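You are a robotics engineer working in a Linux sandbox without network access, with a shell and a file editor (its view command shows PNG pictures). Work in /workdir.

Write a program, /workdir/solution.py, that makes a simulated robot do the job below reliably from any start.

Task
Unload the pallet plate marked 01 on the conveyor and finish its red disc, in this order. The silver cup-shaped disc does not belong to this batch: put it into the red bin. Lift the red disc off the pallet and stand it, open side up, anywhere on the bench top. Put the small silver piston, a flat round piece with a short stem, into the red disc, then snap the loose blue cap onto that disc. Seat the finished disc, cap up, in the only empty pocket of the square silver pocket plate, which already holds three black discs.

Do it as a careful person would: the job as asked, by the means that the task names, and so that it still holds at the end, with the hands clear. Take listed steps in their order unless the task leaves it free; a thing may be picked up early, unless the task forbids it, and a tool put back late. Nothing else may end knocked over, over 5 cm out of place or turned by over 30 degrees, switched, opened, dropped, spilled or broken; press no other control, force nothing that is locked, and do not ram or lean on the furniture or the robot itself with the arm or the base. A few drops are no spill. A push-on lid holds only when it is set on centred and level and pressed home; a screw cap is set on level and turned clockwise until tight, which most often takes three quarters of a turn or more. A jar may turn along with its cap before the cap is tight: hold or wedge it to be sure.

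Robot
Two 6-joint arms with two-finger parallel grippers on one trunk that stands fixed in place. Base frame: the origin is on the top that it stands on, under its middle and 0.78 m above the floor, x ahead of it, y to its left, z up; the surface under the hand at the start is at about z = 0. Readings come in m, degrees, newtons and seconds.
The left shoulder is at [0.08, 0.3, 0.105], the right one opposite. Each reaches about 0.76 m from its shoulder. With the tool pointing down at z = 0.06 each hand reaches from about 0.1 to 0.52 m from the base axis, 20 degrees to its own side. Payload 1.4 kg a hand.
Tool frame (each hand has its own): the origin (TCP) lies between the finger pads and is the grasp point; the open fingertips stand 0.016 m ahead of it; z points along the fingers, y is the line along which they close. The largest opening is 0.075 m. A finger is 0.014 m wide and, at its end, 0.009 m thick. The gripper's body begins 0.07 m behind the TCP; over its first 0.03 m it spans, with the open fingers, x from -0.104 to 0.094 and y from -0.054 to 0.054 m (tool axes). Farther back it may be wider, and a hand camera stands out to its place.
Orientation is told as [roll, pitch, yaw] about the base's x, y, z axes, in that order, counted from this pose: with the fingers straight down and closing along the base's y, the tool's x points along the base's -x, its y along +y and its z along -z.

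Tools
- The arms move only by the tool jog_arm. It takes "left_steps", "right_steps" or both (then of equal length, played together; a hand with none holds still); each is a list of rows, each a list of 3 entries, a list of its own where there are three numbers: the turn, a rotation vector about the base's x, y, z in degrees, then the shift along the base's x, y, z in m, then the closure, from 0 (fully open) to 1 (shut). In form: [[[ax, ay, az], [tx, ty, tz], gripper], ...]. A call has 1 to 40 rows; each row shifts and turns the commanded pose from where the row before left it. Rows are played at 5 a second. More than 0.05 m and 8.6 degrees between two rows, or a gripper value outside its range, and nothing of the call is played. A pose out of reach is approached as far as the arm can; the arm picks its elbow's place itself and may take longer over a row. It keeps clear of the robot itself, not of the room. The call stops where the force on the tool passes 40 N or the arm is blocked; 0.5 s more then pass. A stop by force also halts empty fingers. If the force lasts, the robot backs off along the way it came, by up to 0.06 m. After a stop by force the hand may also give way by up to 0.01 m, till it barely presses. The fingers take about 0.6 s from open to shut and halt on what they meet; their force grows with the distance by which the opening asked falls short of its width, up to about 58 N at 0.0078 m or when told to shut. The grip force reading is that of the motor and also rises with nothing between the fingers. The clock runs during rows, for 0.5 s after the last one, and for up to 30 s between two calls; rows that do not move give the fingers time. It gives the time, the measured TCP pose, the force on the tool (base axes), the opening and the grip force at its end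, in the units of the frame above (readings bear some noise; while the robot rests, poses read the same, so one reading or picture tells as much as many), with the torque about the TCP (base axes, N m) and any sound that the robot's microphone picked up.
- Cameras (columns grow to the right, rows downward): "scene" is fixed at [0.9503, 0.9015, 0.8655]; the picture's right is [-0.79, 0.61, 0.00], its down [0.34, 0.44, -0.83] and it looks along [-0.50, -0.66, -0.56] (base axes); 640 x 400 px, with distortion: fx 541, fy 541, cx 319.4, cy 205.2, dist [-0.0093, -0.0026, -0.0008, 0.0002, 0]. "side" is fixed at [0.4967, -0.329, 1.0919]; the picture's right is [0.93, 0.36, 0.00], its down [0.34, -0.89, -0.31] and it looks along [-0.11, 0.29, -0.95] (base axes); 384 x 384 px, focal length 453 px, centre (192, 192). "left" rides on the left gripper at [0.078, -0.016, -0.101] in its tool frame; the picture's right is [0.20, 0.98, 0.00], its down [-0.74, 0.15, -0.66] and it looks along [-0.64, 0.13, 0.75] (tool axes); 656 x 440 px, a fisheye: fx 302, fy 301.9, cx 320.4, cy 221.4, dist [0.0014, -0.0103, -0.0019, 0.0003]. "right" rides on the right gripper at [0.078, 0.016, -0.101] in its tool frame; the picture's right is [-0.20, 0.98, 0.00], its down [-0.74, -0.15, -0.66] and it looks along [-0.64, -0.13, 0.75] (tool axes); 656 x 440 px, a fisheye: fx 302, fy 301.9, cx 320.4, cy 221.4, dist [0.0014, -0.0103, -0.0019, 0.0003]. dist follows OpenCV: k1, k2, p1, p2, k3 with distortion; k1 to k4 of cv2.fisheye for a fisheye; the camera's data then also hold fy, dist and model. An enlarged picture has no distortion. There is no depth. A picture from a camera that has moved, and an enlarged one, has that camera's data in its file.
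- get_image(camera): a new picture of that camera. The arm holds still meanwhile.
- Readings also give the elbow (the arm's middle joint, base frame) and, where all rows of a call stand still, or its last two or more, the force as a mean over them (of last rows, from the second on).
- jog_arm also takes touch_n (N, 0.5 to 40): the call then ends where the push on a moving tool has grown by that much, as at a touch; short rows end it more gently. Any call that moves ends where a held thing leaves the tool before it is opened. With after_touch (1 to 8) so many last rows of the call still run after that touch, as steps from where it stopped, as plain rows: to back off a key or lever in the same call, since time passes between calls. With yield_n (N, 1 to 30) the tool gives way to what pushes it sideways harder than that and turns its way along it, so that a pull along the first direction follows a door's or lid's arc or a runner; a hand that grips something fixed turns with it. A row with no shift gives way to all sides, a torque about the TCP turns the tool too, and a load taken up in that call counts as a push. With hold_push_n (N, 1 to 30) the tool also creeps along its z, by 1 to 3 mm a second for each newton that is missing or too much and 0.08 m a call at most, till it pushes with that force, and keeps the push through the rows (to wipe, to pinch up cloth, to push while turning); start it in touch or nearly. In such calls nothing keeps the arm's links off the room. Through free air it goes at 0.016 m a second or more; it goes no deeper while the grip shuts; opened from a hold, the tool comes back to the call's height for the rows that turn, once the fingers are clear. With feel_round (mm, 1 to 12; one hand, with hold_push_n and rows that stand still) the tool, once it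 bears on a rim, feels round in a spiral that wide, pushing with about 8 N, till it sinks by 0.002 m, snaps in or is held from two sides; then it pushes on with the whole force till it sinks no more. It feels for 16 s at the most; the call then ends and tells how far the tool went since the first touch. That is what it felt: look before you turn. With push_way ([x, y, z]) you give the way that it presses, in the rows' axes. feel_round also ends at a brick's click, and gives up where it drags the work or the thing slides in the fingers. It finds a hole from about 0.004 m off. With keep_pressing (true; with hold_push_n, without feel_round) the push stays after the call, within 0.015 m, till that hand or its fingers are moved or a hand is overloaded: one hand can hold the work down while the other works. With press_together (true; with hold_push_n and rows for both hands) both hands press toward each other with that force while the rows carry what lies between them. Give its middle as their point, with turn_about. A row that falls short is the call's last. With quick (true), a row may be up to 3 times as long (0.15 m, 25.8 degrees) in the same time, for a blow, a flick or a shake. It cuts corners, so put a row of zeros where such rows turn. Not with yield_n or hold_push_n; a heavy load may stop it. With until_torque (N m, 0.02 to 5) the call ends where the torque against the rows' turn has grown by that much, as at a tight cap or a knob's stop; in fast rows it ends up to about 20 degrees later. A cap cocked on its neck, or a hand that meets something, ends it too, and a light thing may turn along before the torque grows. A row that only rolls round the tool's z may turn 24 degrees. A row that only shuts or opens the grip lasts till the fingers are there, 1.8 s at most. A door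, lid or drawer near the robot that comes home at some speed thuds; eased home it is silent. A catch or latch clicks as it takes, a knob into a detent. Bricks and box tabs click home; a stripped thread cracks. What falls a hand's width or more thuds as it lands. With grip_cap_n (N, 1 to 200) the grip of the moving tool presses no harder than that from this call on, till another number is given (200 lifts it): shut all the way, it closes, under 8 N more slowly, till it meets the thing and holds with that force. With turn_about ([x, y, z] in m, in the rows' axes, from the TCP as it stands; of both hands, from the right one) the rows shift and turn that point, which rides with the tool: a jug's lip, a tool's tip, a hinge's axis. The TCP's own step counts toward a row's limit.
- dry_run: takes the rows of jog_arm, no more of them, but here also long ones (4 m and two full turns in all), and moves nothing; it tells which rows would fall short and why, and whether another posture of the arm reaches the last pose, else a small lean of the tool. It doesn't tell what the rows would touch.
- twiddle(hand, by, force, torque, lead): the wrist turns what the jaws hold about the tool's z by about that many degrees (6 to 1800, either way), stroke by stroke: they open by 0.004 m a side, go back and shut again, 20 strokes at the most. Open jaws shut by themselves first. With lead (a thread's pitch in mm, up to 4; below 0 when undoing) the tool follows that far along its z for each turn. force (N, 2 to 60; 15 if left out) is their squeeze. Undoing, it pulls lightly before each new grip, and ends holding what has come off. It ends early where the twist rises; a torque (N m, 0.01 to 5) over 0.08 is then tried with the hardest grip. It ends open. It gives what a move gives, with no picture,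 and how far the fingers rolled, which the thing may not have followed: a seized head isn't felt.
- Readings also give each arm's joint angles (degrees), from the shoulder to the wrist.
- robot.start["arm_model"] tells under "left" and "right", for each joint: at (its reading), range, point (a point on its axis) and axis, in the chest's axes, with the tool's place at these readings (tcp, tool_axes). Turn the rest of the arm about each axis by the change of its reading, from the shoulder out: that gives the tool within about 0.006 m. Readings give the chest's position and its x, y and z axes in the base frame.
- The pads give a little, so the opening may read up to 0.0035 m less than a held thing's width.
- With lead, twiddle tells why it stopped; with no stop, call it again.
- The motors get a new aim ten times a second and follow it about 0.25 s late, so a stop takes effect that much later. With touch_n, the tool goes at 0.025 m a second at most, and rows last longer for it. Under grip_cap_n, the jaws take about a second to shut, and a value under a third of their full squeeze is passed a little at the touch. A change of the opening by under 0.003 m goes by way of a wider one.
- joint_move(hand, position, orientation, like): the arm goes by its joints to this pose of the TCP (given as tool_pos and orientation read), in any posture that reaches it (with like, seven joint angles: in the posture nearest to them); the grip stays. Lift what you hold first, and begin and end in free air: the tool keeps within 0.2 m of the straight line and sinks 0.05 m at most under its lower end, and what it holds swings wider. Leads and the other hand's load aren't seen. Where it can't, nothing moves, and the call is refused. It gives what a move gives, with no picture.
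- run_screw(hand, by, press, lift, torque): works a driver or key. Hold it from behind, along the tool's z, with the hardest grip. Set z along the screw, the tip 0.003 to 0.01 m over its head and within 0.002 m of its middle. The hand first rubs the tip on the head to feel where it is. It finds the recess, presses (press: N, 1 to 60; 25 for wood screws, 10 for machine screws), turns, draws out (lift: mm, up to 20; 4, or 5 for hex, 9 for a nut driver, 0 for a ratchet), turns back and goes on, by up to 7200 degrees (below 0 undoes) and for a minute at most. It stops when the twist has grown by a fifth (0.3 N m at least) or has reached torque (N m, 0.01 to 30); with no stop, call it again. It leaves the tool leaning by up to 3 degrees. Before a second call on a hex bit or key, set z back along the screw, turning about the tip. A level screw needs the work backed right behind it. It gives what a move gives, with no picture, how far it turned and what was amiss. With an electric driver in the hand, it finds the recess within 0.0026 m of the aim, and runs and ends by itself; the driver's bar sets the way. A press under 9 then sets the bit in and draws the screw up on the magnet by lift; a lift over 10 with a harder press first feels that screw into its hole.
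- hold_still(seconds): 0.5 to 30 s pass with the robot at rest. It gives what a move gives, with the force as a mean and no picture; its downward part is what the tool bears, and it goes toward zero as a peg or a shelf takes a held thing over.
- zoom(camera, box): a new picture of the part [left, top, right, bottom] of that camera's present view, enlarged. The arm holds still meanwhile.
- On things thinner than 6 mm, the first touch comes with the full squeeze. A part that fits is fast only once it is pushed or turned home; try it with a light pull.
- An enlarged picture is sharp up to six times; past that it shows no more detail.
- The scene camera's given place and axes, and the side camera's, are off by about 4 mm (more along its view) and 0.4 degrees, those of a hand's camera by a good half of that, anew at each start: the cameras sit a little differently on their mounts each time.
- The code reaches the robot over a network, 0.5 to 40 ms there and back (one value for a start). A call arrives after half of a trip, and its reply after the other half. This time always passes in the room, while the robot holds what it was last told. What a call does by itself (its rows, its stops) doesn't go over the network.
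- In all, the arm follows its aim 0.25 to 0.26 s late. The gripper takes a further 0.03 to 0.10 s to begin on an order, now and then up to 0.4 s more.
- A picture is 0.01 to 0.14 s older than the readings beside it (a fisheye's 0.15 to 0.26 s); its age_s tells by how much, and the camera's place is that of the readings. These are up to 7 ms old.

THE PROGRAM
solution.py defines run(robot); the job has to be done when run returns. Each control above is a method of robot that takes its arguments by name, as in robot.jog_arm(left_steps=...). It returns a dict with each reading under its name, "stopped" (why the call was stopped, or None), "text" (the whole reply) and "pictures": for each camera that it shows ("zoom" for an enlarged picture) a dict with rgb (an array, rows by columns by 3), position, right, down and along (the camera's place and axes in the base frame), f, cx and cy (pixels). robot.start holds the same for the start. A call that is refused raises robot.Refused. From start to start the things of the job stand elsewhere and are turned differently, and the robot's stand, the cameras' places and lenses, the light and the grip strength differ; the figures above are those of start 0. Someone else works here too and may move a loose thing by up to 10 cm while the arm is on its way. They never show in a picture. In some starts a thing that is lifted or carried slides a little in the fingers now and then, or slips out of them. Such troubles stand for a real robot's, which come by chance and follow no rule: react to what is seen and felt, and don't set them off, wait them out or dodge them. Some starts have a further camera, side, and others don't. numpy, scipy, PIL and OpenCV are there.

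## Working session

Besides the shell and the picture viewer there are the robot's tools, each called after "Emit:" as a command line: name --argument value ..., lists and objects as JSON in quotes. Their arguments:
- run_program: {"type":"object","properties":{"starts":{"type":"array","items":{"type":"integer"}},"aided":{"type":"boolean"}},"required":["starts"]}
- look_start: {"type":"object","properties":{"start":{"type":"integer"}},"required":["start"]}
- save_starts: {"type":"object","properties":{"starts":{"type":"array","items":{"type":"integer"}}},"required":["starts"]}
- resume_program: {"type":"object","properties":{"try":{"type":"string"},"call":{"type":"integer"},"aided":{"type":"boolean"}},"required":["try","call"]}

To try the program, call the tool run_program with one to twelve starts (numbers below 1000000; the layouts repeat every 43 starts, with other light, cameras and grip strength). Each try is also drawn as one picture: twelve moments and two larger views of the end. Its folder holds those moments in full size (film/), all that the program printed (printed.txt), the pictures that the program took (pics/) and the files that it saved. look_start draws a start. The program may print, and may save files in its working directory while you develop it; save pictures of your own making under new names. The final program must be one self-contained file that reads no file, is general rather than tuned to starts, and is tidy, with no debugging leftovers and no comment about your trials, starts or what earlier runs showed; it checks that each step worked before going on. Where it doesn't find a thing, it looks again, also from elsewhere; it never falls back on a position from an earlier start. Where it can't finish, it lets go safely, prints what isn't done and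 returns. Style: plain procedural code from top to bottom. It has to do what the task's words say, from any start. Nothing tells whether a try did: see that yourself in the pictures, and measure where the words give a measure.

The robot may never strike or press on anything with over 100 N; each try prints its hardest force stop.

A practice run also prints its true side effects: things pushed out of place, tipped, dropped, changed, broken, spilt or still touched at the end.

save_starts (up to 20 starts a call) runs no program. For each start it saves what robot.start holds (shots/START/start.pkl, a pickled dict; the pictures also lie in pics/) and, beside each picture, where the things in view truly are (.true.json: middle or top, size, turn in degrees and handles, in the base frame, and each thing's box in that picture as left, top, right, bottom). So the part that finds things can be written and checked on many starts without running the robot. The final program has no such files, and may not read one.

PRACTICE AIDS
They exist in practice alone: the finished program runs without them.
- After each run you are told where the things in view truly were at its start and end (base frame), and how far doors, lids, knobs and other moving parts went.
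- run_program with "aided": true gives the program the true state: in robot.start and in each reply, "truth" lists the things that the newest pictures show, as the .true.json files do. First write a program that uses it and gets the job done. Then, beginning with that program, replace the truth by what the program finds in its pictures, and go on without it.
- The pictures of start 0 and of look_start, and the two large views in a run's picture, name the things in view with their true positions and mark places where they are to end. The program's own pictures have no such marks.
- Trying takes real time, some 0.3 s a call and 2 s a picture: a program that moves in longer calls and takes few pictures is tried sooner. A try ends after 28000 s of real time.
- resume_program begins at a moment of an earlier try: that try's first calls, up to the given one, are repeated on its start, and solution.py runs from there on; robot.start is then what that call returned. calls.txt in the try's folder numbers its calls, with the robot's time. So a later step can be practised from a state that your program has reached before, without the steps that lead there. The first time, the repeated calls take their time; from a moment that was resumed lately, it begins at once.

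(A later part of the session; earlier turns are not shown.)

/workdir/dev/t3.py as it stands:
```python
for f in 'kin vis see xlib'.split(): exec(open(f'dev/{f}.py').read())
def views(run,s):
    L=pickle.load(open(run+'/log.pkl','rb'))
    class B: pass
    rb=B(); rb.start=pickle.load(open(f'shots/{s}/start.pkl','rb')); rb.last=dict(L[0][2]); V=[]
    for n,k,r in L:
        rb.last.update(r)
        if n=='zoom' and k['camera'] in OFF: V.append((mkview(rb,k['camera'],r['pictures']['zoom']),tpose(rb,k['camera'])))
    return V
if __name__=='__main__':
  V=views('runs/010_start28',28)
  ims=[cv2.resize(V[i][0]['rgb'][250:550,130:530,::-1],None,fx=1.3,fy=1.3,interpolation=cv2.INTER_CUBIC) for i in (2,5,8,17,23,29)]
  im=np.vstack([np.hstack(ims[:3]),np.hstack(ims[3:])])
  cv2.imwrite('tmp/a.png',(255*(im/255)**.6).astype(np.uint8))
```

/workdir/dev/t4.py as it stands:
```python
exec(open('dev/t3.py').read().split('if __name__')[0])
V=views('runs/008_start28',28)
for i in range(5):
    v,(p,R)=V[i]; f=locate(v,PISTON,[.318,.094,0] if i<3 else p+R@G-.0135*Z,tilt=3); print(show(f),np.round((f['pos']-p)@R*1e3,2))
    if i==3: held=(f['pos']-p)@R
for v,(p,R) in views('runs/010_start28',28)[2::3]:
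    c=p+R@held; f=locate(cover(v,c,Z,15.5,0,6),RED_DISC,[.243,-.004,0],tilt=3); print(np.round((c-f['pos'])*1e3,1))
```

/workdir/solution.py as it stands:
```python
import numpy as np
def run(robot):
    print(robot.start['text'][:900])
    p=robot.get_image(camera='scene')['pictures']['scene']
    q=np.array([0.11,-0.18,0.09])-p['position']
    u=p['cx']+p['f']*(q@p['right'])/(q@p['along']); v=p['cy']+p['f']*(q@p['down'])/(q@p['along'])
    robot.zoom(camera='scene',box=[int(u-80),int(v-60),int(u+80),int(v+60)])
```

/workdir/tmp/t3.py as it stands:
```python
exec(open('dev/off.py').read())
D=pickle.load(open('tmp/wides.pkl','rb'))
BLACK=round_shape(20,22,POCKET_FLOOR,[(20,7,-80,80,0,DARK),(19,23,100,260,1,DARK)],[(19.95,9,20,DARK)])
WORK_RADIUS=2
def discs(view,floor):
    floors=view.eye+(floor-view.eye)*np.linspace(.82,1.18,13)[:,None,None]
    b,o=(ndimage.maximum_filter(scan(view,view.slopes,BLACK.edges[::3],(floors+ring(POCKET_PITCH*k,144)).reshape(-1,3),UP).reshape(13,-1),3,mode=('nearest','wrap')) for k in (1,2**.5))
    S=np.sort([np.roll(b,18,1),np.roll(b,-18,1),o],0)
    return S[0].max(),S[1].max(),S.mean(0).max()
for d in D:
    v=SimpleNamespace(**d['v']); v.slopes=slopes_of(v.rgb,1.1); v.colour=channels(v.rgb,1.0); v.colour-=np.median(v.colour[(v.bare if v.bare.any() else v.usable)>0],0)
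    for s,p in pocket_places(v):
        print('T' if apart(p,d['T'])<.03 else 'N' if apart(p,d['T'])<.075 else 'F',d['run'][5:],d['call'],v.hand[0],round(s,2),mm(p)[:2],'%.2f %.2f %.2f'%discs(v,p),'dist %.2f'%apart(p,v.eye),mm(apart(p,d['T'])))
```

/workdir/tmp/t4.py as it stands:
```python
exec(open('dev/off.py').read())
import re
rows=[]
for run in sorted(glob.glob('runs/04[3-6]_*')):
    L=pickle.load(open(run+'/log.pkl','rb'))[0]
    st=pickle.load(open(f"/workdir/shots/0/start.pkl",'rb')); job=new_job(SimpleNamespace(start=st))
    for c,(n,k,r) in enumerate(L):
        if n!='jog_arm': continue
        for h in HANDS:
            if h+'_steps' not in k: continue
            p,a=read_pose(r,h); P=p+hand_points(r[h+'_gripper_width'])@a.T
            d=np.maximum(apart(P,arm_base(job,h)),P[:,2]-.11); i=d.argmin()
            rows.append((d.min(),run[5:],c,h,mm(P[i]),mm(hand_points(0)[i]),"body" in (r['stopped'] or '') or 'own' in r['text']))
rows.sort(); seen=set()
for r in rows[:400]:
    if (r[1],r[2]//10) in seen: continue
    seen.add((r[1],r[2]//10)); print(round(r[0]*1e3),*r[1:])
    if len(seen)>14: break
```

Emit:
resume_program --try "046_start83" --call 63

```text
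start 83: the program ran to its end; ended at 90 s after 2 calls; force stops 0; side effects: disc pallet is still touched; picture: runs/047_start83/film.png
truly, at the start (base frame, m): disc middle [0.564, -0.065, 0.161], turned 0.0 degrees; rejects bin middle [0.399, -0.284, 0.025], turned -162.0 degrees; disc middle [0.564, 0.061, 0.161], turned 0.0 degrees; work bench top [0.225, 0.35, 0.0], turned 0.0 degrees; piston middle [0.246, 0.009, 0.008], turned 116.0 degrees; silver plate second pocket top [0.347, 0.026, 0.008], turned 0.0 degrees; conveyor stop button middle [0.432, 0.349, 0.06], slid to -0.0 (shut 0.0, open 0.004); emergency stop middle [0.49, 0.349, 0.081], slid to 0.0 (shut 0.0, open 0.008); conveyor start button middle [0.432, 0.388, 0.06], slid to -0.0 (shut 0.0, open 0.004); belt speed dial middle [0.441, 0.435, 0.064], turned to 0.0 degrees (shut -45.0, open 45.0); destination switch middle [0.443, 0.503, 0.064], turned to -45.0 degrees (shut -45.0, open 45.0); cap middle [0.25, -0.167, 0.004], turned 0.0 degrees; main switch middle [0.496, 0.503, 0.064], turned to 90.0 degrees (shut 0.0, open 90.0); parts scale middle [0.588, -0.4, 0.009], turned 0.0 degrees; disc tray middle [0.265, 0.5, 0.008], turned 0.0 degrees; disc middle [0.413, -0.04, 0.019], turned 0.0 degrees
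truly, at the end (base frame, m): disc middle [0.388, -0.285, 0.016], turned -21.0 degrees; rejects bin middle [0.399, -0.284, 0.025], turned -161.0 degrees; disc middle [0.159, -0.069, 0.062], turned 33.0 degrees; work bench top [0.225, 0.35, 0.0], turned 0.0 degrees; piston middle [0.246, 0.009, 0.008], turned 116.0 degrees; silver plate second pocket top [0.347, 0.026, 0.008], turned 0.0 degrees; cap middle [0.25, -0.167, 0.004], turned 0.0 degrees; disc middle [0.347, -0.04, 0.019], turned 0.0 degrees; disc tray middle [0.265, 0.5, 0.008], turned 0.0 degrees; pocket plate middle [0.38, -0.007, 0.008], turned 0.0 degrees; belt speed dial middle [0.441, 0.435, 0.064], turned to 0.0 degrees (shut -45.0, open 45.0); conveyor start button middle [0.432, 0.388, 0.06], slid to -0.0 (shut 0.0, open 0.004); disc middle [0.413, -0.04, 0.019], turned 0.0 degrees; destination switch middle [0.443, 0.503, 0.064], turned to -45.0 degrees (shut -45.0, open 45.0); conveyor stop button middle [0.432, 0.349, 0.06], slid to -0.0 (shut 0.0, open 0.004); cap middle [0.413, 0.026, 0.031], turned 0.0 degrees
truly, parts that move: conveyor stop button slides from 0 (shut) to 4 (open) mm: -0 at the start, -0 to -0 on the way, -0 at the end; emergency stop slides from 0 (shut) to 8 (open) mm: 0 at the start, 0 to 0 on the way, 0 at the end; conveyor start button slides from 0 (shut) to 4 (open) mm: -0 at the start, -0 to -0 on the way, -0 at the end; belt speed dial turns from -45 (shut) to 45 (open) degrees: 0 at the start, 0 to 0 on the way, 0 at the end; destination switch turns from -45 (shut) to 45 (open) degrees: -45 at the start, -45 to -45 on the way, -45 at the end; main switch turns from 0 (shut) to 90 (open) degrees: 90 at the start, 90 to 90 on the way, 90 at the end; pallet gate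 slides from 0 (shut) to 24 (open) mm: 0 at the start, 0 to 0 on the way, 0 at the end; measure button slides from 0 (shut) to 4 (open) mm: -0 at the start, -0 to -0 on the way, -0 at the end
time_s: 89.7
left_tool_pos: [0.2212, 0.4324, 0.1963]
left_orientation: [-0.9, -10.8, 39.7]
left_force: [-0.7, 0.1, -0.6]
left_ft_torque: [0.01, 0.03, 0.01]
left_gripper_width: 0.0
left_finger_force: 40.9
left_joint angles: [-40.1, -11.7, 0.0, 97.7, 83.2, 89.0, -0.4]
left_elbow: [0.033, 0.2765, 0.3646]
right_tool_pos: [0.151, -0.0623, 0.0896]
right_orientation: [-2.3, -58.2, 71.6]
right_force: [0.2, -0.4, 7.0]
right_ft_torque: [-0.97, 0.46, 0.1]
right_gripper_width: 0.0384
right_finger_force: 20.9
right_joint angles: [69.7, -48.3, 0.0, 158.3, 11.8, 90.7, -1.0]
right_elbow: [0.0003, -0.4675, 0.282]
right joints allow a turn about the tool's z of: [120.0, -120.0]
chest position: [-0.0002, -0.0, 0.1049]
chest axes: [[1.0, 0.0, 0.0], [0.0, 1.0, 0.0], [0.0, 0.0, 1.0]]
stopped in row 3 (right hand): the force on the tool changed by as much as was asked (hand on the robot's body); the commanded
```

```bash
cd /workdir; cp tmp/keep_solution.py solution.py; ls runs/047_start83/pics | tail -3; cp $(ls runs/047_start83/pics/*zoom*.png | tail -1) tmp/a.png
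```

```text
079_scene.png
080_zoom.json
080_zoom.png
```

View /workdir/tmp/a.png

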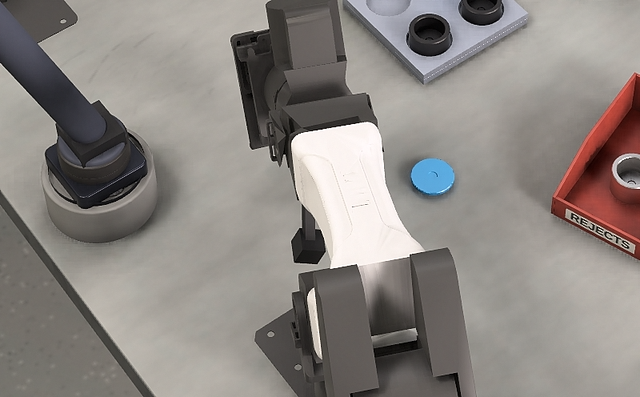

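```bash
cd /workdir; sed -i 's/d=np.maximum(apart(P,arm_base(job,h)),P\[:,2\]-.11)/b=np.abs(P-arm_base(job,h))-[.04,.1,.064]; d=np.linalg.norm(b.clip(0),axis=1)+b.max(1).clip(None,0)/' tmp/t4.py; python tmp/t4.py | head -8
```

```text
1 046_start83 62 right [101, -201, 59] [104, 0, -110] True
22 044_start62 70 right [95, -188, 83] [104, 34, -110] False
22 046_start83 57 right [60, -211, 86] [104, 34, -110] False
25 045_start69 59 right [95, -184, 83] [104, 34, -110] False
26 044_start57 75 left [124, 190, 65] [104, 0, -110] False
28 045_start70 503 left [110, 182, 83] [92, 0, -94] False
28 046_start81 101 left [119, 211, 85] [92, -34, -94] False
29 046_start83 106 right [66, -172, 70] [104, -34, -110] False
```

```bash
cd /workdir; wc -l src/*.py; cat src/p0_head.py; cat src/p4_plan.py
```

```text
   47 src/dbg.py
   79 src/p0_head.py
  253 src/p1_move.py
  333 src/p2_see.py
  134 src/p3_spot.py
  189 src/p4_plan.py
  176 src/p5_find.py
  237 src/p6_hand.py
  256 src/p7_steps.py
   48 src/p9_job.py
   12 src/s1.py
 1764 total
"""Unload pallet 01, finish its red disc and seat it in the pocket plate.

The arms' readings are off by some degrees, so every thing is measured with the
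camera of the hand that is about to handle it, and every sighting of an upright
thing also refines that arm's joint offsets. Lengths are in m unless a name or a
table says mm.
"""
from types import SimpleNamespace

import cv2
import numpy as np
from scipy import ndimage
from scipy.optimize import least_squares, minimize
from scipy.spatial.transform import Rotation

MM = 1e-3
UP = np.array([0.0, 0.0, 1.0])
FLAT = np.array([1.0, 1.0, 0.0])
STILL = np.zeros(3)
HANDS = ("left", "right")
OUTWARD = {"left": 1, "right": -1}
FULL_OPENING = 0.075
TURNING_JOINTS = [0, 1, 3, 4, 5, 6]
OFFSET_SPREAD = np.array([0.6, 1.2, 1.2, 2.0, 2.0, 1.5])

LENS_ANGLE = 1.07
# Cuts through a finger, generous enough to mask it in pictures: z, front x, back x, thickness (mm).
FINGER_COVER = [(18, -8, 9, 5), (-12, -32, 9, 11), (-60, -80, 10, 30), (-70, -106, 10, 36)]

# The outline of the shut fingers as their camera sees it, on the tool's plane x = 0: z and half width (mm).
FINGER_OUTLINE = [(-30, 17.5), (-5, 7.2), (25.3, 2.0)]
# The shifts square to its view of them by which a camera may be off its given place.
CAMERA_SHIFTS = MM * np.mgrid[-7:7.1:0.25, -7:7.1:0.25].reshape(2, -1).T @ [[0, 1, 0], [0.85, 0, 0.53]]

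CELL = 0.004
CELLS = np.stack(np.meshgrid(np.arange(-0.1, 0.8, CELL), np.arange(-0.9, 0.9, CELL), [0.0], indexing="ij"), -1)[:, :, 0]

PALLET_SEAT, OFF_BENCH = 0.149, 0.009
PLATE_TOP, POCKET_FLOOR, POCKET_PITCH = 0.015, 0.008, 0.066
BIN_PROFILE, BIN_HALF_WIDTH = [(-0.075, 0), (-0.075, 0.05), (0, 0.05), (0.075, 0.025), (0.075, 0)], 0.05
SEAT_PITCH = 0.126

GRIP_POINT = np.array([0.0, 0.0, 0.011])
# Cuts through a finger: z, front x, thickness (mm).
FINGER_CUTS = [(16, -8, 9), (4, -24, 10), (-12, -38, 11), (-24, -48, 15), (-36, -59, 20), (-48, -75, 25), (-58, -106, 30)]
# The rest of the hand, camera and wrist: x, z, half width (mm).
BODY_CUTS = [(-106, -68, 52), (-106, -92, 52), (-50, -68, 52), (10, -68, 52), (10, -92, 52), (-100, -110, 30),
             (-73, -150, 30), (-130, -170, 30), (45, -100, 25), (77, -110, 34), (92, -94, 34), (104, -110, 34)]
# The pallet, the conveyor, its control box and its emergency stop, from the middle of the pallet's near seats:
# (ahead, left, up) from and to.
CONVEYOR_BOXES = [((-0.028, -0.09, 0.135), (0.09, 0.09, 0.154)), ((-0.012, -0.14, 0.085), (0.09, 1.0, 0.145)),
                  ((-0.16, 0.316, -0.05), (-0.045, 0.535, 0.062)), ((-0.095, 0.33, 0), (-0.055, 0.372, 0.09))]
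LOW_CLUTTER, TALL_CLUTTER = 0.055, 0.09
HOVER = 0.105

# How each part is taken: its width, the opening to come in with, the fingertips' height over its foot,
# the height of what they feel for first (if anything) and the grip force; then, at the seat that it goes to,
# its foot's height over the seat's foot, the degrees by which it is tipped to go in and how far it is drawn back.
DISC_GRIP = SimpleNamespace(width=0.04, opening=0.062, tips=0.011, feel=None, force=25, over=0, tipping=0, draw=0)
PISTON_GRIP = SimpleNamespace(width=0.0074, opening=0.017, tips=0.0075, feel=0.006, force=50, over=0.02, tipping=21, draw=0.025)
CAP_GRIP = SimpleNamespace(width=0.04, opening=0.056, tips=0.002, feel=0.0, force=15, over=0.021, tipping=0, draw=0)
FINISHED_GRIP = SimpleNamespace(width=0.04, opening=0.056, tips=0.013, feel=None, force=25, over=0.004, tipping=12, draw=0.01)

# The moves that level the piston in the bore: degrees turned and mm drawn toward the arm.
LEVELLING = [(0, 0), (0, 1), (0, 4), (0, 4), (3, 3), (3, 2), (3, 2), (3, 2), (3, 2), (3, 2), (3, 1)]

# Round a thing's own place, so much of what the pictures show as not bare is no obstacle.
CLEARED = {"piston": 0.021, "cap": 0.028, "bin": 0.06, "pocket": 0.06, "red disc": 0.045, "covered disc": 0.045,
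           "finished disc": 0.045, "silver disc": 0.045}
# Farther from the robot's middle than this stand the other stations, which have parts of a like shape.
WORK_RADIUS = 0.68
LEAST_FIT = {"piston": 0.6, "pocket": 0.6, "silver disc": 0.6, "silver disc on the pallet": 0.6}
ALL_TILTS, MIDDLE_TILTS, SMALL_TILTS = range(-25, 56, 5), range(5, 36, 5), range(5, 26, 5)
SOME_RISK, MOST_RISK = 0.6, 1.8
GUARD_FORCE = 14
TRIES = 6
# For each look round: the bearings of the left and the right hand, and their tilt.
SWEEPS = [(-55, -30, 14), (-10, 25, 14), (25, 60, 14), (-5, 50, -8), (-55, -40, -8), (-35, -5, 14), (-80, -65, 14),
          (40, 5, -8), (55, 85, 14)]


# ---------------------------------------------------------------- planning

def hand_points(width):
    """Points on the outside of a hand that is open this wide, in its tool frame; those of the fingers come first."""
    half = width / MM / 2
    points = [(x, side * (half + y), z) for z, front, thick in FINGER_CUTS for side in (1, -1)
              for x, y in ((7, thick), (7, 0), ((front + 7) / 2, thick), (front, 4))]
    points += [(x, side * (max(wide, half + 31) if wide > 50 else wide), z) for x, z, wide in BODY_CUTS for side in (-1, 0, 1)]
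    return MM * np.array(points)


def room_map(job, cleared=()):
    """For each cell of the bench, its distance from what is not known to be bare; cleared lists (place, radius) to leave out."""
    bare = np.zeros(CELLS.shape[:2], bool)
    for view in job.views:
        pixels, slant = project(view, CELLS), apart(CELLS, view.eye) / view.eye[2]
        bare[(look_up(view.usable, pixels) > 0) & (slant < 1)] = False
        bare |= (look_up(view.bare, pixels) > 0) & (slant < 2.2)
    for place, radius in cleared:
        bare |= apart(CELLS, place) < radius
    return CELL * (ndimage.distance_transform_edt(bare) - ndimage.distance_transform_edt(~bare))


def room_at(room, points):
    return look_up(room, (points - CELLS[0, 0])[..., 1::-1] / CELL)


def headroom(job, points):
    """Least distance of these points from the conveyor, the pallet, the arms' columns and the mast."""
    least = apart(points, STILL).min() - 0.05
    for hand in HANDS:
        least = min(least, np.maximum(apart(points, arm_base(job, hand)) - 0.04, points[:, 2] - 0.15).min())
    if job.pallet:
        local = (points - job.pallet.origin) @ job.pallet.axes
        for low, high in CONVEYOR_BOXES:
            beyond = np.maximum(low - local, local - high)
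            least = min(least, (np.linalg.norm(beyond.clip(0), axis=1) + beyond.max(1).clip(None, 0)).min())
    return least


def tcp_over(foot, axes, tips):
    """The TCP that puts the grip point on the upright through foot, the lowest fingertip corner so high over it."""
    lowest = 0.016 * axes[2, 2] - 0.007 * abs(axes[2, 0])
    return foot - axes @ GRIP_POINT * FLAT + (tips - lowest) * UP


def facing(axes):
    """The level direction in which a hand faces."""
    return unit(np.cross(axes[:, 1], UP))


def tilt_of(axes):
    return np.degrees(np.arcsin(axes[:, 2] @ facing(axes)))


def hover_over(foot, axes):
    """Where a hand waits, and from where its camera sees the place well, before it goes in."""
    if foot[2] > HOVER:
        return tcp_over(foot, axes, 0.045) - 0.06 * facing(axes)
    back = 0.002 * max(0, tilt_of(axes) - 25)
    return tcp_over(foot, axes, 0) * FLAT - back * facing(axes) + HOVER * UP


def risk(job, room, foot, axes, grip):
    """How near a hand that holds a thing at foot, or its line of sight, comes to anything else: 0 when well clear, 1 at a touch."""
    def nearness(distance):
        return max(0, 1 - distance / 0.015) ** 2

    def clearance(points, clutter):
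        return np.maximum(room_at(room, points), points[:, 2] - clutter).min()

    outside = hand_points(grip.opening) @ axes.T
    pos, hover = tcp_over(foot, axes, grip.tips), hover_over(foot, axes)
    if foot[2] > HOVER:
        return nearness(headroom(job, hover + outside))
    points = pos + outside
    sight_line = np.linspace(foot, pos + 0.03 * UP + axes @ (job.mount["left"][0] * [1, 0, 1]), 12)[2:8]
    # Only the fingers' flat backs may pass close by the control box and its buttons.
    ahead = foot * FLAT + 0.04 * UP + [0.042 * heading(bearing(facing(axes)) + turn) for turn in range(-75, 76, 30)]
    return (nearness(clearance(points, LOW_CLUTTER)) + 0.1 * nearness(clearance(points, TALL_CLUTTER))
            + nearness(points[8 * len(FINGER_CUTS):, 2].min())
            + nearness(headroom(job, np.vstack([points, points + 0.02 * UP, points + 0.04 * UP, hover + outside, ahead])))
            + min(1, nearness(clearance(sight_line, LOW_CLUTTER / 2))) / 2 + min(2, nearness(headroom(job, sight_line))))


def reachable(job, hand, foot, axes, grip):
    return all(inverse(job, hand, pos, axes)[1] > 2 for pos in (tcp_over(foot, axes, grip.tips + 0.02), hover_over(foot, axes)))


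def stances(job, room, hand, foot, tilt, grip, seating=False):
    """The ways in which a hand can face a place, as (cost, axes); to seat a part there, it must also be able to tip it and draw it back."""
    straight, reach, options = bearing(foot - arm_base(job, hand)), apart(foot, arm_base(job, hand)), []
    for twist in range(-105, 106, 15):
        level, tipped = (tool_axes(straight + twist, tilt + more) for more in (0, grip.tipping * seating))
        poses = [(foot - back * facing(level), axes) for back in (0, grip.draw) for axes in (level, tipped)] if seating else [(foot, level)]
        if all(reachable(job, hand, place, axes, grip) for place, axes in poses):
            options.append((risk(job, room, foot, tipped, grip) + 0.003 * abs(twist) + max(0.2 * reach, 8 * (0.19 - reach)), tipped))
    return options


def shun(job, hand, foot, axes, cost=1):
    """Note a stance that has failed, so that it and those like it cost more from now on."""
    job.shunned.append((hand, foot, axes, cost))


def cheapest(job, hand, foot, options):
    """The best of these stances, as (cost, axes), given those that have failed at this place before."""
    failed = [(axes, more) for who, place, axes, more in job.shunned if who == hand and apart(place, foot) < 0.02]
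    return min(((cost + sum(more * np.exp(-(np.linalg.norm(axes - other) / 0.4) ** 2) for other, more in failed), axes)
                for cost, axes in options), key=lambda option: option[0])


def within_reach(job, hand, foot, axes, grip):
    """Ask the robot whether the hand gets to a place without meeting a joint's end or the robot itself."""
    make_way(job, hand)
    hover = hover_over(foot, axes), axes
    rows = route_rows(job, hand, *hover, 0.12) + swing_rows(job, hand, tcp_over(foot, axes, grip.tips), axes, 0.12, hover)
    steps = [[np.degrees(turn).tolist(), by.tolist(), 0.0] for turn, by in rows]
    return "fall short" not in job.robot.dry_run(**{hand + "_steps": steps})["text"]


def choose(job, hands, stops, grip, tilts=ALL_TILTS, favourite=None):
    """The hand, and its axes at each (foot, radius) of stops, that takes a thing at the first and tips it in at the next at the least risk."""
    room, feet = room_map(job, stops), [foot for foot, _ in stops]
    table = {(hand, tilt): [stances(job, room, hand, foot, tilt, grip, bool(i or job.held)) for i, foot in enumerate(feet)]
             for hand in hands for tilt in tilts}
    for _ in range(25):
        plans = []
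        for (hand, tilt), options in table.items():
            if all(options):
                costs, axes = zip(*(cheapest(job, hand, foot, some) for foot, some in zip(feet, options)))
                plans.append(SimpleNamespace(hand=hand, tilt=tilt, axes=axes, risk=costs[0], cost=sum(costs) + 0.006 * abs(tilt - 15)))
        if not plans:
            return None
        plan = min(plans, key=lambda plan: plan.cost - 0.15 * (plan.hand == favourite))
        blocked = [(foot, axes) for foot, axes in zip(feet, plan.axes) if not within_reach(job, plan.hand, foot, axes, grip)]
        say('plan', plan.hand, plan.tilt, [round(bearing(facing(a)) - bearing(f - arm_base(job, plan.hand))) for a, (f, _) in zip(plan.axes, stops)], plan.cost, plan.risk, 'BLOCKED' if blocked else '')
        if not blocked:
            return plan
        for foot, axes in blocked:
            shun(job, plan.hand, foot, axes, 3)
    return None


def choose_turn(job, name):
    """How to take a tipped disc so that tilting the hand, from plan.tilt to plan.end, turns it toward upright.

    Where it lies too awkwardly for that, the two are equal, and it is only moved to a better place.
    """
    foot, axis = job.places[name], job.tipped[name]
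    lying, room, plans = abs(axis[2]) < 0.5, room_map(job, [(foot, CLEARED[name])]), []
    for hand in HANDS:
        straight = bearing(foot - arm_base(job, hand))
        for yaw in (bearing(axis), bearing(-axis)) if lying else straight + np.arange(-90, 91, 30):
            for tilt in range(-25, 46, 10):
                axes, way = tool_axes(yaw, tilt), np.sign(axis @ heading(yaw) if lying else 10 - tilt)
                end = np.clip(tilt + 90 * way, -25, 45)
                end = end if abs(end - tilt) >= (50 if lying else 70) else tilt
                if reachable(job, hand, foot, axes, DISC_GRIP):
                    cost = risk(job, room, foot, axes, DISC_GRIP) + 0.3 * (1 - heading(yaw) @ heading(straight)) + 2 * strain(job, hand, foot)
                    plans.append(SimpleNamespace(hand=hand, tilt=tilt, end=end, axes=[axes], risk=cost, cost=cost - 0.01 * abs(end - tilt)))
    return next((plan for plan in sorted(plans, key=lambda plan: plan.cost)[:6]
                 if within_reach(job, plan.hand, foot, plan.axes[0], DISC_GRIP)), None)


def strain(job, hand, place):
    """How far a place is outside the ring in which a hand works well with its fingers nearly upright."""
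    distance = apart(place, arm_base(job, hand))
    return np.maximum(distance - 0.4, 0.24 - distance).clip(0)


def work_spot(job, hand, tilt, partners):
    """A free place on the bench from which one hand also gets to each of partners, and how this hand faces it."""
    room = room_map(job)
    spots = CELLS[(np.abs(CELLS[..., 0] - 0.3) < 0.14) & (np.abs(CELLS[..., 1]) < 0.45)][::7]
    costs = 15 * (0.08 - room_at(room, spots)).clip(0) + 0.7 * apart(spots, [0.28, 0, 0])
    for name in partners:
        if name in job.places:
            costs += 4 * np.min([strain(job, who, spots) + strain(job, who, job.places[name]) for who in HANDS], 0)
    options = []
    for _ in range(16):
        spot, cost = spots[costs.argmin()], costs.min()
        costs[apart(spots, spot) < 0.03] = np.inf
        if room_at(room, spot) > 0.04:
            options += [(cost + more, spot, axes) for more, axes in stances(job, room, hand, spot, tilt, DISC_GRIP)]
    return next(((spot, axes) for _, spot, axes in sorted(options, key=lambda option: option[0])[:30]
                 if within_reach(job, hand, spot, axes, DISC_GRIP)), (None, None))
```

```bash
cd /workdir; cat src/p1_move.py; cat src/p6_hand.py
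```

```text
# ---------------------------------------------------------------- geometry

def unit(v):
    return v / np.maximum(np.linalg.norm(v, axis=-1, keepdims=True), 1e-12)


def rotation(vector):
    return cv2.Rodrigues(np.asarray(vector, float))[0]


def turn_between(start, end):
    """The rotation vector that takes the axes start to the axes end."""
    return Rotation.from_matrix(end @ start.T).as_rotvec()


def tool_axes(yaw, tilt, roll=0.0):
    """Axes of a hand that faces yaw, its fingers tilted forward from straight down."""
    turn = Rotation.from_euler("xyz", [roll, -tilt, yaw], degrees=True)
    return turn.as_matrix() @ np.diag([-1.0, 1.0, -1.0])


def heading(yaw):
    return np.array([np.cos(np.radians(yaw)), np.sin(np.radians(yaw)), 0.0])


def bearing(vector):
    return np.degrees(np.arctan2(vector[1], vector[0]))


def apart(a, b):
    """Level distance between two places."""
    return np.linalg.norm((np.asarray(a) - b) * FLAT, axis=-1)


def lean(axis):
    """Degrees between an axis and the vertical."""
    return np.degrees(np.arccos(np.clip(axis[2], -1, 1)))


def across(axis):
    """Two directions square to an axis and to each other."""
    first = unit(np.cross(axis, np.eye(3)[np.abs(axis).argmin()]))
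    return first, np.cross(axis, first)


# -------------------------------------------------------------- kinematics

def arm_base(job, hand):
    return np.array(job.arms[hand]["point"][0]) * FLAT


def forward(job, hand, joints):
    """The TCP's place and axes at these joint angles, and each joint's point and axis."""
    arm = job.arms[hand]
    turn, shift, points, axes = np.eye(3), job.chest.copy(), [], []
    for i in TURNING_JOINTS:
        axis, point = unit(np.array(arm["axis"][i])), np.array(arm["point"][i])
        points.append(turn @ point + shift)
        axes.append(turn @ axis)
        step = rotation(axis * np.radians(joints[i] - arm["at"][i]))
        shift = shift + turn @ (point - step @ point)
        turn = turn @ step
    return turn @ arm["tcp"] + shift, turn @ np.array(arm["tool_axes"]).T, np.array(points), np.array(axes)


def inverse(job, hand, pos, axes):
    """The joint angles that give this pose, near enough, and the degrees they keep from their limits."""
    arm, base = job.arms[hand], arm_base(job, hand)
    points, hinge, finger = np.array(arm["point"]), np.array(arm["axis"][6]), axes[:, 2]
    points[5] = points[6] + hinge * ((points[5] - points[6]) @ hinge)
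    wrist = pos + axes @ arm["tool_axes"] @ (points[5] - arm["tcp"]) - job.chest - base
    out, side = heading(bearing(wrist)), heading(bearing(wrist) + 90)
    # In the arm's plane, as complex numbers whose angle grows downward.
    shoulder, upper, fore, last = np.diff([base, *points[[1, 3, 4, 5]]], axis=0) @ (heading(-OUTWARD[hand] * arm["at"][0]) - 1j * UP)
    dip = np.angle(finger @ (out - 1j * UP))
    target = wrist @ (out - 1j * UP) - shoulder - abs(last) * np.exp(1j * dip)
    bend = np.arccos(np.clip((abs(target) ** 2 - abs(upper) ** 2 - abs(fore) ** 2) / (2 * abs(upper * fore)), -1, 1))
    lift = np.angle(target / (abs(upper) + abs(fore) * np.exp(1j * bend)))
    pitches = np.degrees([lift, bend, dip - lift - bend] - np.angle([upper, fore / upper, last / fore]))
    knuckle = unit(np.cross(finger, side))
    joints = np.array(arm["at"]) * [0, 1, 0, 1, 1, 0, 0] + [0, 0, 0, 0, 0, 90, 0]
    joints[[1, 3, 4]] += pitches
    joints[[0, 5, 6]] += OUTWARD[hand] * np.array([-bearing(wrist), np.degrees(np.arcsin(finger @ side)),
                                                   bearing(np.array([np.cross(knuckle, finger), -knuckle]) @ axes[:, 1])])
    low, high = np.array(arm["range"]).T + job.offset[hand]
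    return joints, min(np.minimum(joints - low, high - joints)[TURNING_JOINTS].min(), np.degrees(bend) - 8)


def corrected(job, hand, joints, pos, axes, sign=1):
    """Where a frame that rides on the hand truly is, given where it is read; with sign -1, the other way round."""
    old_pos, old_axes = forward(job, hand, joints)[:2]
    new_pos, new_axes = forward(job, hand, joints + sign * job.offset[hand])[:2]
    turn = new_axes @ old_axes.T
    return new_pos + turn @ (pos - old_pos), turn @ axes


def read_pose(readings, hand):
    roll, pitch, yaw = readings[hand + "_orientation"]
    return np.array(readings[hand + "_tool_pos"]), tool_axes(yaw, -pitch, roll)


def joint_angles(job, hand):
    return np.array(job.readings[hand + "_joint angles"])


def pose(job, hand):
    return corrected(job, hand, joint_angles(job, hand), *read_pose(job.readings, hand))


def opening(job, hand):
    return job.readings[hand + "_gripper_width"]


# ------------------------------------------------------------------ motion

def play(job, rows, **options):
    """Play the (turn, shift) rows of each hand, with the closure that it was last given."""
    count = max(len(some) for some in rows.values())
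    steps = {hand + "_steps": [[np.degrees(turn).tolist(), np.asarray(shift).tolist(), job.closure[hand]]
                               for turn, shift in some + [(STILL, STILL)] * (count - len(some))]
             for hand, some in rows.items()}
    for first in range(0, count, 40):
        reply = job.robot.jog_arm(**{key: some[first:first + 40] for key, some in steps.items()}, **options)
        job.readings.update(reply)
        job.snapped |= "snap" in reply["text"]
        if reply["stopped"]:
            break
    return reply


def shift(job, hand, by, turn=STILL, step=0.02, **options):
    """Move in a straight line from where the hand stands."""
    count = int(max(1, np.ceil(np.linalg.norm(by) / step), np.ceil(np.degrees(np.linalg.norm(turn)) / 4)))
    return play(job, {hand: [(turn / count, by / count)] * count + [(STILL, STILL)]}, **options)


def as_read(job, hand, pos, axes):
    """What the readings will be when the hand truly is at this pose."""
    return corrected(job, hand, inverse(job, hand, pos, axes)[0], pos, axes, sign=-1)


def swing_rows(job, hand, pos, axes, step, start=None):
    """Rows that take a hand to a pose, in an arc round its arm's base."""
    base = arm_base(job, hand)
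    start_pos, start_axes = as_read(job, hand, *start) if start else read_pose(job.readings, hand)
    end_pos, end_axes = as_read(job, hand, pos, axes)
    swing = UP * np.radians(bearing(end_pos - base) - bearing(start_pos - base))
    stretch = rotation(-swing) @ (end_pos - base) - (start_pos - base)
    twist = turn_between(start_axes, rotation(-swing) @ end_axes)
    length = np.hypot(np.linalg.norm(stretch), abs(swing[2]) * max(apart(start_pos, base), apart(end_pos, base)))
    count = int(max(length / step, np.degrees(abs(swing[2]) + np.linalg.norm(twist)) / max(7, 200 * step))) + 1
    path = [(rotation(swing * t) @ (start_pos - base + stretch * t), rotation(swing * t) @ rotation(twist * t))
            for t in np.linspace(0, 1, count + 1)]
    return [(turn_between(a[1], b[1]), b[0] - a[0]) for a, b in zip(path, path[1:])]


def move(job, hand, pos, axes, step=0.03, **options):
    return play(job, {hand: swing_rows(job, hand, pos, axes, step) + [(STILL, STILL)]}, **options)


def ease(job, hand, pos, axes, step=0.01):
    """Move to a pose close to other things, and tell whether nothing was in the way."""
    return not move(job, hand, pos, axes, step, touch_n=GUARD_FORCE)["stopped"]


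def settle(job, hand, pos, axes, tolerance=0.001):
    """Ease to a pose and work off what the soft joints leave over; tells whether nothing was in the way."""
    clear, left = ease(job, hand, pos, axes), np.inf
    for _ in range(5):
        at, facing = pose(job, hand)
        before, left = left, np.linalg.norm((pos - at) * [1, 1, 0.5])
        if not clear or left < tolerance or left > max(0.003, 0.85 * before):
            break
        clear = not shift(job, hand, 0.65 * (pos - at), 0.5 * turn_between(facing, axes), touch_n=GUARD_FORCE)["stopped"]
    return clear and left < 0.003 + tolerance


def lower(job, hand, by, force=6, step=0.001, clear=0.0):
    """Go straight down until the hand touches something, and tell whether it did.

    The joints' friction can feel like a touch, so a stop on the stretch that should be clear is tried again.
    """
    start, axes = pose(job, hand)
    for more in (0, 2, 4):
        stopped = move(job, hand, start - by * UP, axes, step=step, touch_n=force + more)["stopped"]
        if not stopped or start[2] - pose(job, hand)[0][2] > clear:
            break
    return bool(stopped)


def raise_by(job, hand, by, step=0.006):
    pos, axes = pose(job, hand)
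    move(job, hand, pos + by * UP, axes, step=step)


def set_opening(job, hand, width):
    """Give the fingers a new aim; they go there with the hand's next rows."""
    job.closure[hand] = float(np.clip(1 - width / FULL_OPENING, 0, 1))


def station(job, hand, yaw, reach=0.22, height=0.2, tilt=14):
    """A raised pose near the arm's base, facing outward."""
    return arm_base(job, hand) + reach * heading(yaw) + height * UP, tool_axes(yaw, tilt)


def squeeze(job, hand, width, **options):
    """Open or shut the fingers where they are."""
    set_opening(job, hand, width)
    play(job, {hand: [(STILL, STILL)] * 5}, **options)


def drawn_in(job, hand, pos, axes):
    """A pose near this one from which the arm can swing round clear of everything; loads are carried low."""
    base = arm_base(job, hand)
    height = 0.12 if job.held and job.held.hand == hand else np.clip(pos[2], 0.12, 0.24)
    return base + unit((pos - base) * FLAT) * np.clip(apart(pos, base), 0.2, 0.28) + height * UP, axes


def route_rows(job, hand, pos, axes, step=0.03):
    """Rows from where a hand hovers to a raised pose; a long way leads past the arm's base."""
    here = pose(job, hand)
    route = [(pos, axes)]
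    if apart(here[0], pos) > 0.16:
        route = [drawn_in(job, hand, *here), drawn_in(job, hand, pos, axes)] + route
    return sum((swing_rows(job, hand, *end, step, start) for start, end in zip([None] + route, route)), []) + [(STILL, STILL)]


def parking(job, hand):
    return station(job, hand, 40 * OUTWARD[hand])


def park(job, hand):
    if np.linalg.norm(pose(job, hand)[0] - parking(job, hand)[0]) > 0.04:
        play(job, {hand: route_rows(job, hand, *parking(job, hand))})


def make_way(job, hand):
    park(job, "left" if hand == "right" else "right")


def travel(job, hand, pos, axes):
    """Take a hand to a raised pose, with the other one out of its way; it draws back if it meets anything, and tells whether it did not."""
    job.busy = hand
    make_way(job, hand)
    stopped = play(job, {hand: route_rows(job, hand, pos, axes)})["stopped"] or ""
    if "force" in stopped or "blocked" in stopped:
        move(job, hand, *drawn_in(job, hand, *pose(job, hand)), step=0.015)
        return False
    if np.linalg.norm(pose(job, hand)[0] - pos) > 0.006:
        move(job, hand, pos, axes)
    return True


# ----------------------------------------------------------------- handling

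def gripping(job):
    """Whether the thing that was taken is still between the fingers."""
    if job.held and opening(job, job.held.hand) < 0.003:
        say('LOST', job.held.name, opening(job, job.held.hand))
        job.places.pop(job.held.name, None)
        job.held = None
    return job.held is not None


def spans(job, hand, grip):
    """Whether a hand's fingers stand as far apart as the part is wide."""
    return abs(opening(job, hand) - grip.width + 0.0012) < 0.0035


def holding(job):
    """Whether the thing that was taken is still held squarely, by its full width."""
    return gripping(job) and spans(job, job.held.hand, job.held.grip)


def held_pose(job):
    pos, axes = pose(job, job.held.hand)
    return pos + axes @ job.held.foot, axes @ job.held.axis


def reach_round(job, plan, name, grip):
    """Take the open fingers down round a thing, measuring it again on the way; returns its foot, or None."""
    hand, axes, foot = plan.hand, plan.axes[0], job.places[name]
    top = 0.04 if name in job.tipped else MM * SHAPES[name].height
    if foot[2] > HOVER:
        closer = measure(job, hand, name, foot, reach=6, depth=0.03)
        foot = foot if closer is None else closer
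        return foot if settle(job, hand, tcp_over(foot, axes, grip.tips), axes, 0.002) else None
    if plan.risk > SOME_RISK and name not in job.tipped:
        ease(job, hand, tcp_over(foot, axes, 0.07) - 0.008 * facing(axes), axes)
        measure(job, hand, name, foot)
        foot = job.places[name]
        settle(job, hand, tcp_over(foot, axes, 0.065), axes)
    if not ease(job, hand, tcp_over(foot, axes, top + 0.014), axes):
        return None
    seen = (measure_tipped if name in job.tipped else measure)(job, hand, name, foot)
    foot = job.places[name]
    # A hand that leans far forward has to reach under something, and gains room by a grip short of a disc's middle.
    short = 0.0045 * facing(axes) * (plan.tilt > 40 and grip.feel is None)
    if seen is None and plan.risk < MOST_RISK or not settle(job, hand, tcp_over(foot - short, axes, top + 0.004), axes):
        return None
    if grip.feel is None:
        lower(job, hand, top + 0.004 - grip.tips, force=8, step=0.004, clear=0.012)
        return foot if (pose(job, hand)[0] - tcp_over(foot, axes, grip.tips))[2] < 0.007 else None
    if lower(job, hand, top + 0.011 - grip.feel, clear=top - grip.feel):
        foot = foot * FLAT + (pose(job, hand)[0] - tcp_over(STILL, axes, grip.feel))[2] * UP
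        say('touch at', foot[2] * 1e3)
        if foot[2] > 0.009:
            return None
        settle(job, hand, tcp_over(foot, axes, grip.tips), axes, 0.0006)
    return foot


def shut_on(job, hand, name, foot, grip, tilt):
    """Shut the fingers on a thing that stands at foot; they open again if it is not between them."""
    squeeze(job, hand, 0, grip_cap_n=grip.force)
    pos, axes = pose(job, hand)
    job.held = SimpleNamespace(name=name, hand=hand, grip=grip, tilt=tilt, foot=(foot - pos) @ axes * [1, 0, 1], axis=UP @ axes)
    say('gripped', name, opening(job, hand), job.held.foot)
    if not spans(job, hand, grip):
        job.held = None
        squeeze(job, hand, grip.opening)


def take(job, plan, name, grip):
    """Pick up a thing that was just measured, and hover with it; tells whether it is in the hand."""
    hand, axes = plan.hand, plan.axes[0]
    hover = hover_over(job.places[name], axes)
    set_opening(job, hand, grip.opening)
    if not travel(job, hand, hover, axes):
        shun(job, hand, job.places[name], axes, 3)
        return False
    foot = reach_round(job, plan, name, grip)
    if foot is None:
        say('BUMP', name)
        shun(job, hand, job.places[name], axes)
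    else:
        shut_on(job, hand, name.replace(" on the pallet", ""), foot, grip, plan.tilt)
    raise_by(job, hand, 0.015 if hover[2] > PALLET_SEAT else 0.03)
    if job.held:
        del job.places[name]
    move(job, hand, hover, axes, step=0.015)
    return holding(job)


def measure_held(job, view, least=0.75):
    """Update how the thing sits in the fingers, between which it may have slid or swung, if the view shows it clearly."""
    held, best = job.held, None
    for swing in (0, -9, 9, -18, 18):
        turn = rotation([0, np.radians(swing), 0])
        guess = view.tool_pos + view.tool_axes @ (GRIP_POINT + turn @ (held.foot - GRIP_POINT))
        sighting = locate(view, held.name, guess, view.tool_axes @ turn @ held.axis, reach=6, depth=0.03, give=3)
        if not best or sighting.fit > best.fit + 0.1:
            best = sighting
        if best.fit > 0.8:
            break
    show(view, 'held ' + held.name, best, guess, held.name)
    if best.fit > least:
        held.foot, held.axis = (best.foot - view.tool_pos) @ view.tool_axes, best.axis @ view.tool_axes


def carry_to(job, foot, axis=UP, tolerance=0.001):
    """Bring the held thing's foot to this place, with its axis as given."""
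    axes = pose(job, job.held.hand)[1]
    now = axes @ job.held.axis
    axes = rotation(unit(np.cross(now, axis)) * np.arccos(min(1, now @ axis))) @ axes
    return settle(job, job.held.hand, foot - axes @ job.held.foot, axes, tolerance)


def tipped_axis(job):
    """The held thing's axis when it is tipped to go in, its near edge low."""
    angle = np.radians(job.held.grip.tipping)
    return np.cos(angle) * UP - np.sin(angle) * facing(pose(job, job.held.hand)[1])


def line_up(job, seat, gap, tolerance, looks=3, axis=UP):
    """Bring the held thing's foot to the foot of seat plus the vector gap; tells whether seat is still there."""
    for _ in range(looks):
        if not carry_to(job, job.places[seat] + gap, axis, tolerance) and holding(job):
            say('BUMP', seat)
            shun(job, job.held.hand, job.places[seat], pose(job, job.held.hand)[1])
            return False
        if not holding(job):
            return False
        view = close_view(job, job.held.hand, job.places[seat] + gap / 2 + 0.006 * UP, 0.032 + gap[2] / 2)
        measure_held(job, view, 0.75 if gap[2] > 0.034 else 0.85)
        if measure_in(job, view, seat, job.places[seat]) is None:
            return False
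        foot, now = held_pose(job)
        say('line up', foot - job.places[seat], 'lean', lean(now))
        if apart(foot, job.places[seat] + gap) < tolerance and np.linalg.norm(now - axis) < np.radians(2):
            break
    return True


def bring(job, seat):
    """Carry the held thing to its seat, which may have been moved meanwhile, and hover over it."""
    held = job.held
    for _ in range(4):
        plan = seat in job.places or search(job, [seat])
        plan = plan and choose(job, [held.hand], [(job.places[seat] + held.grip.over * UP, CLEARED[seat] + 0.015)],
                               held.grip, [held.tilt])
        if not plan or not holding(job):
            return False
        before = job.places[seat]
        if sight(job, held.hand, seat, tool_axes(bearing(facing(plan.axes[0])), held.tilt)) and apart(job.places[seat], before) < 0.025:
            return holding(job)
    return False


def press(job, hand, force, **options):
    """Push straight down with this force."""
    return play(job, {hand: [(STILL, STILL)] * 10}, hold_push_n=force, push_way=[0, 0, -1], **options)


def release(job, gap=0.006):
    """Open the fingers by gap a side and draw them straight up, clear of the thing."""
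    hand, grip = job.held.hand, job.held.grip
    job.held = None
    squeeze(job, hand, grip.width + 2 * gap)
    raise_by(job, hand, 0.035)


def back_out(job, hand):
    """Go up from the bench to the height at which the hands travel."""
    pos, axes = pose(job, hand)
    if pos[2] < HOVER - 0.01:
        move(job, hand, hover_over(pos * FLAT, axes), axes, step=0.015)


def put_down(job, partners, level=True):
    """Set the held thing on a free place of the bench, handy for partners; tells whether it is seen standing there."""
    hand, name = job.held.hand, job.held.name
    back_out(job, hand)
    for look in (True, False):
        spot, axes = work_spot(job, hand, job.held.tilt, partners)
        say('spot', spot)
        if spot is None:
            return False
        if not travel(job, hand, hover_over(spot, axes), axes) or not gripping(job):
            return False
        if look:
            wide_view(job, hand)
    if level:
        measure_held(job, close_view(job, hand, held_pose(job)[0] + 0.01 * UP, 0.04))
    carry_to(job, spot + 0.012 * UP, tolerance=0.003)
    lower(job, hand, 0.026, clear=0.009)
    say('set down', held_pose(job)[0])
    release(job, 0.008)
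    job.places[name] = spot
    standing = measure(job, hand, name, spot) is not None
    back_out(job, hand)
    return standing


def onto_bench(job, name, partners):
    """Find a disc and, unless it stands on the bench already, set it there; tells whether it does in the end."""
    plan = find(job, name, DISC_GRIP)
    if plan and job.places[name][2] < OFF_BENCH:
        return True
    return plan and take(job, plan, name, DISC_GRIP) and put_down(job, partners)


def turn_over(job, name):
    """Give a tipped disc a turn that lets it drop onto its base or its side; tells whether there was a way to try."""
    plan = choose_turn(job, name)
    if plan and sight(job, plan.hand, name, plan.axes[0]) and name in job.tipped:
        plan = choose_turn(job, name)
        say('turn', plan and (plan.hand, plan.tilt, plan.end, bearing(facing(plan.axes[0])), plan.cost))
        if plan and take(job, plan, name, DISC_GRIP):
            held = job.held
            middle = held.foot + 0.018 * held.axis
            held.tilt, held.axis = plan.end, UP @ tool_axes(0, plan.end)
            held.foot = middle - 0.024 * held.axis
            del job.tipped[name]
            put_down(job, ["pocket"], level=False)
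    return plan is not None and not job.held


def fetch(job, name, grip, seat, tilts=ALL_TILTS):
    """Pick up a thing so that it can go on to seat, by way of a free place where that is safer; tells whether it is in the hand."""
    for last in (False, True):
        plan = find(job, name, grip, onward=[(job.places[seat] + grip.over * UP, CLEARED[seat] + 0.015)], tilts=tilts)
        if plan and (last or plan.risk < SOME_RISK and plan.cost < MOST_RISK):
            return take(job, plan, name, grip)
        plan = name in job.places and find(job, name, grip)
        if not plan or not take(job, plan, name, grip) or not put_down(job, [seat]):
            return False
    return False
```

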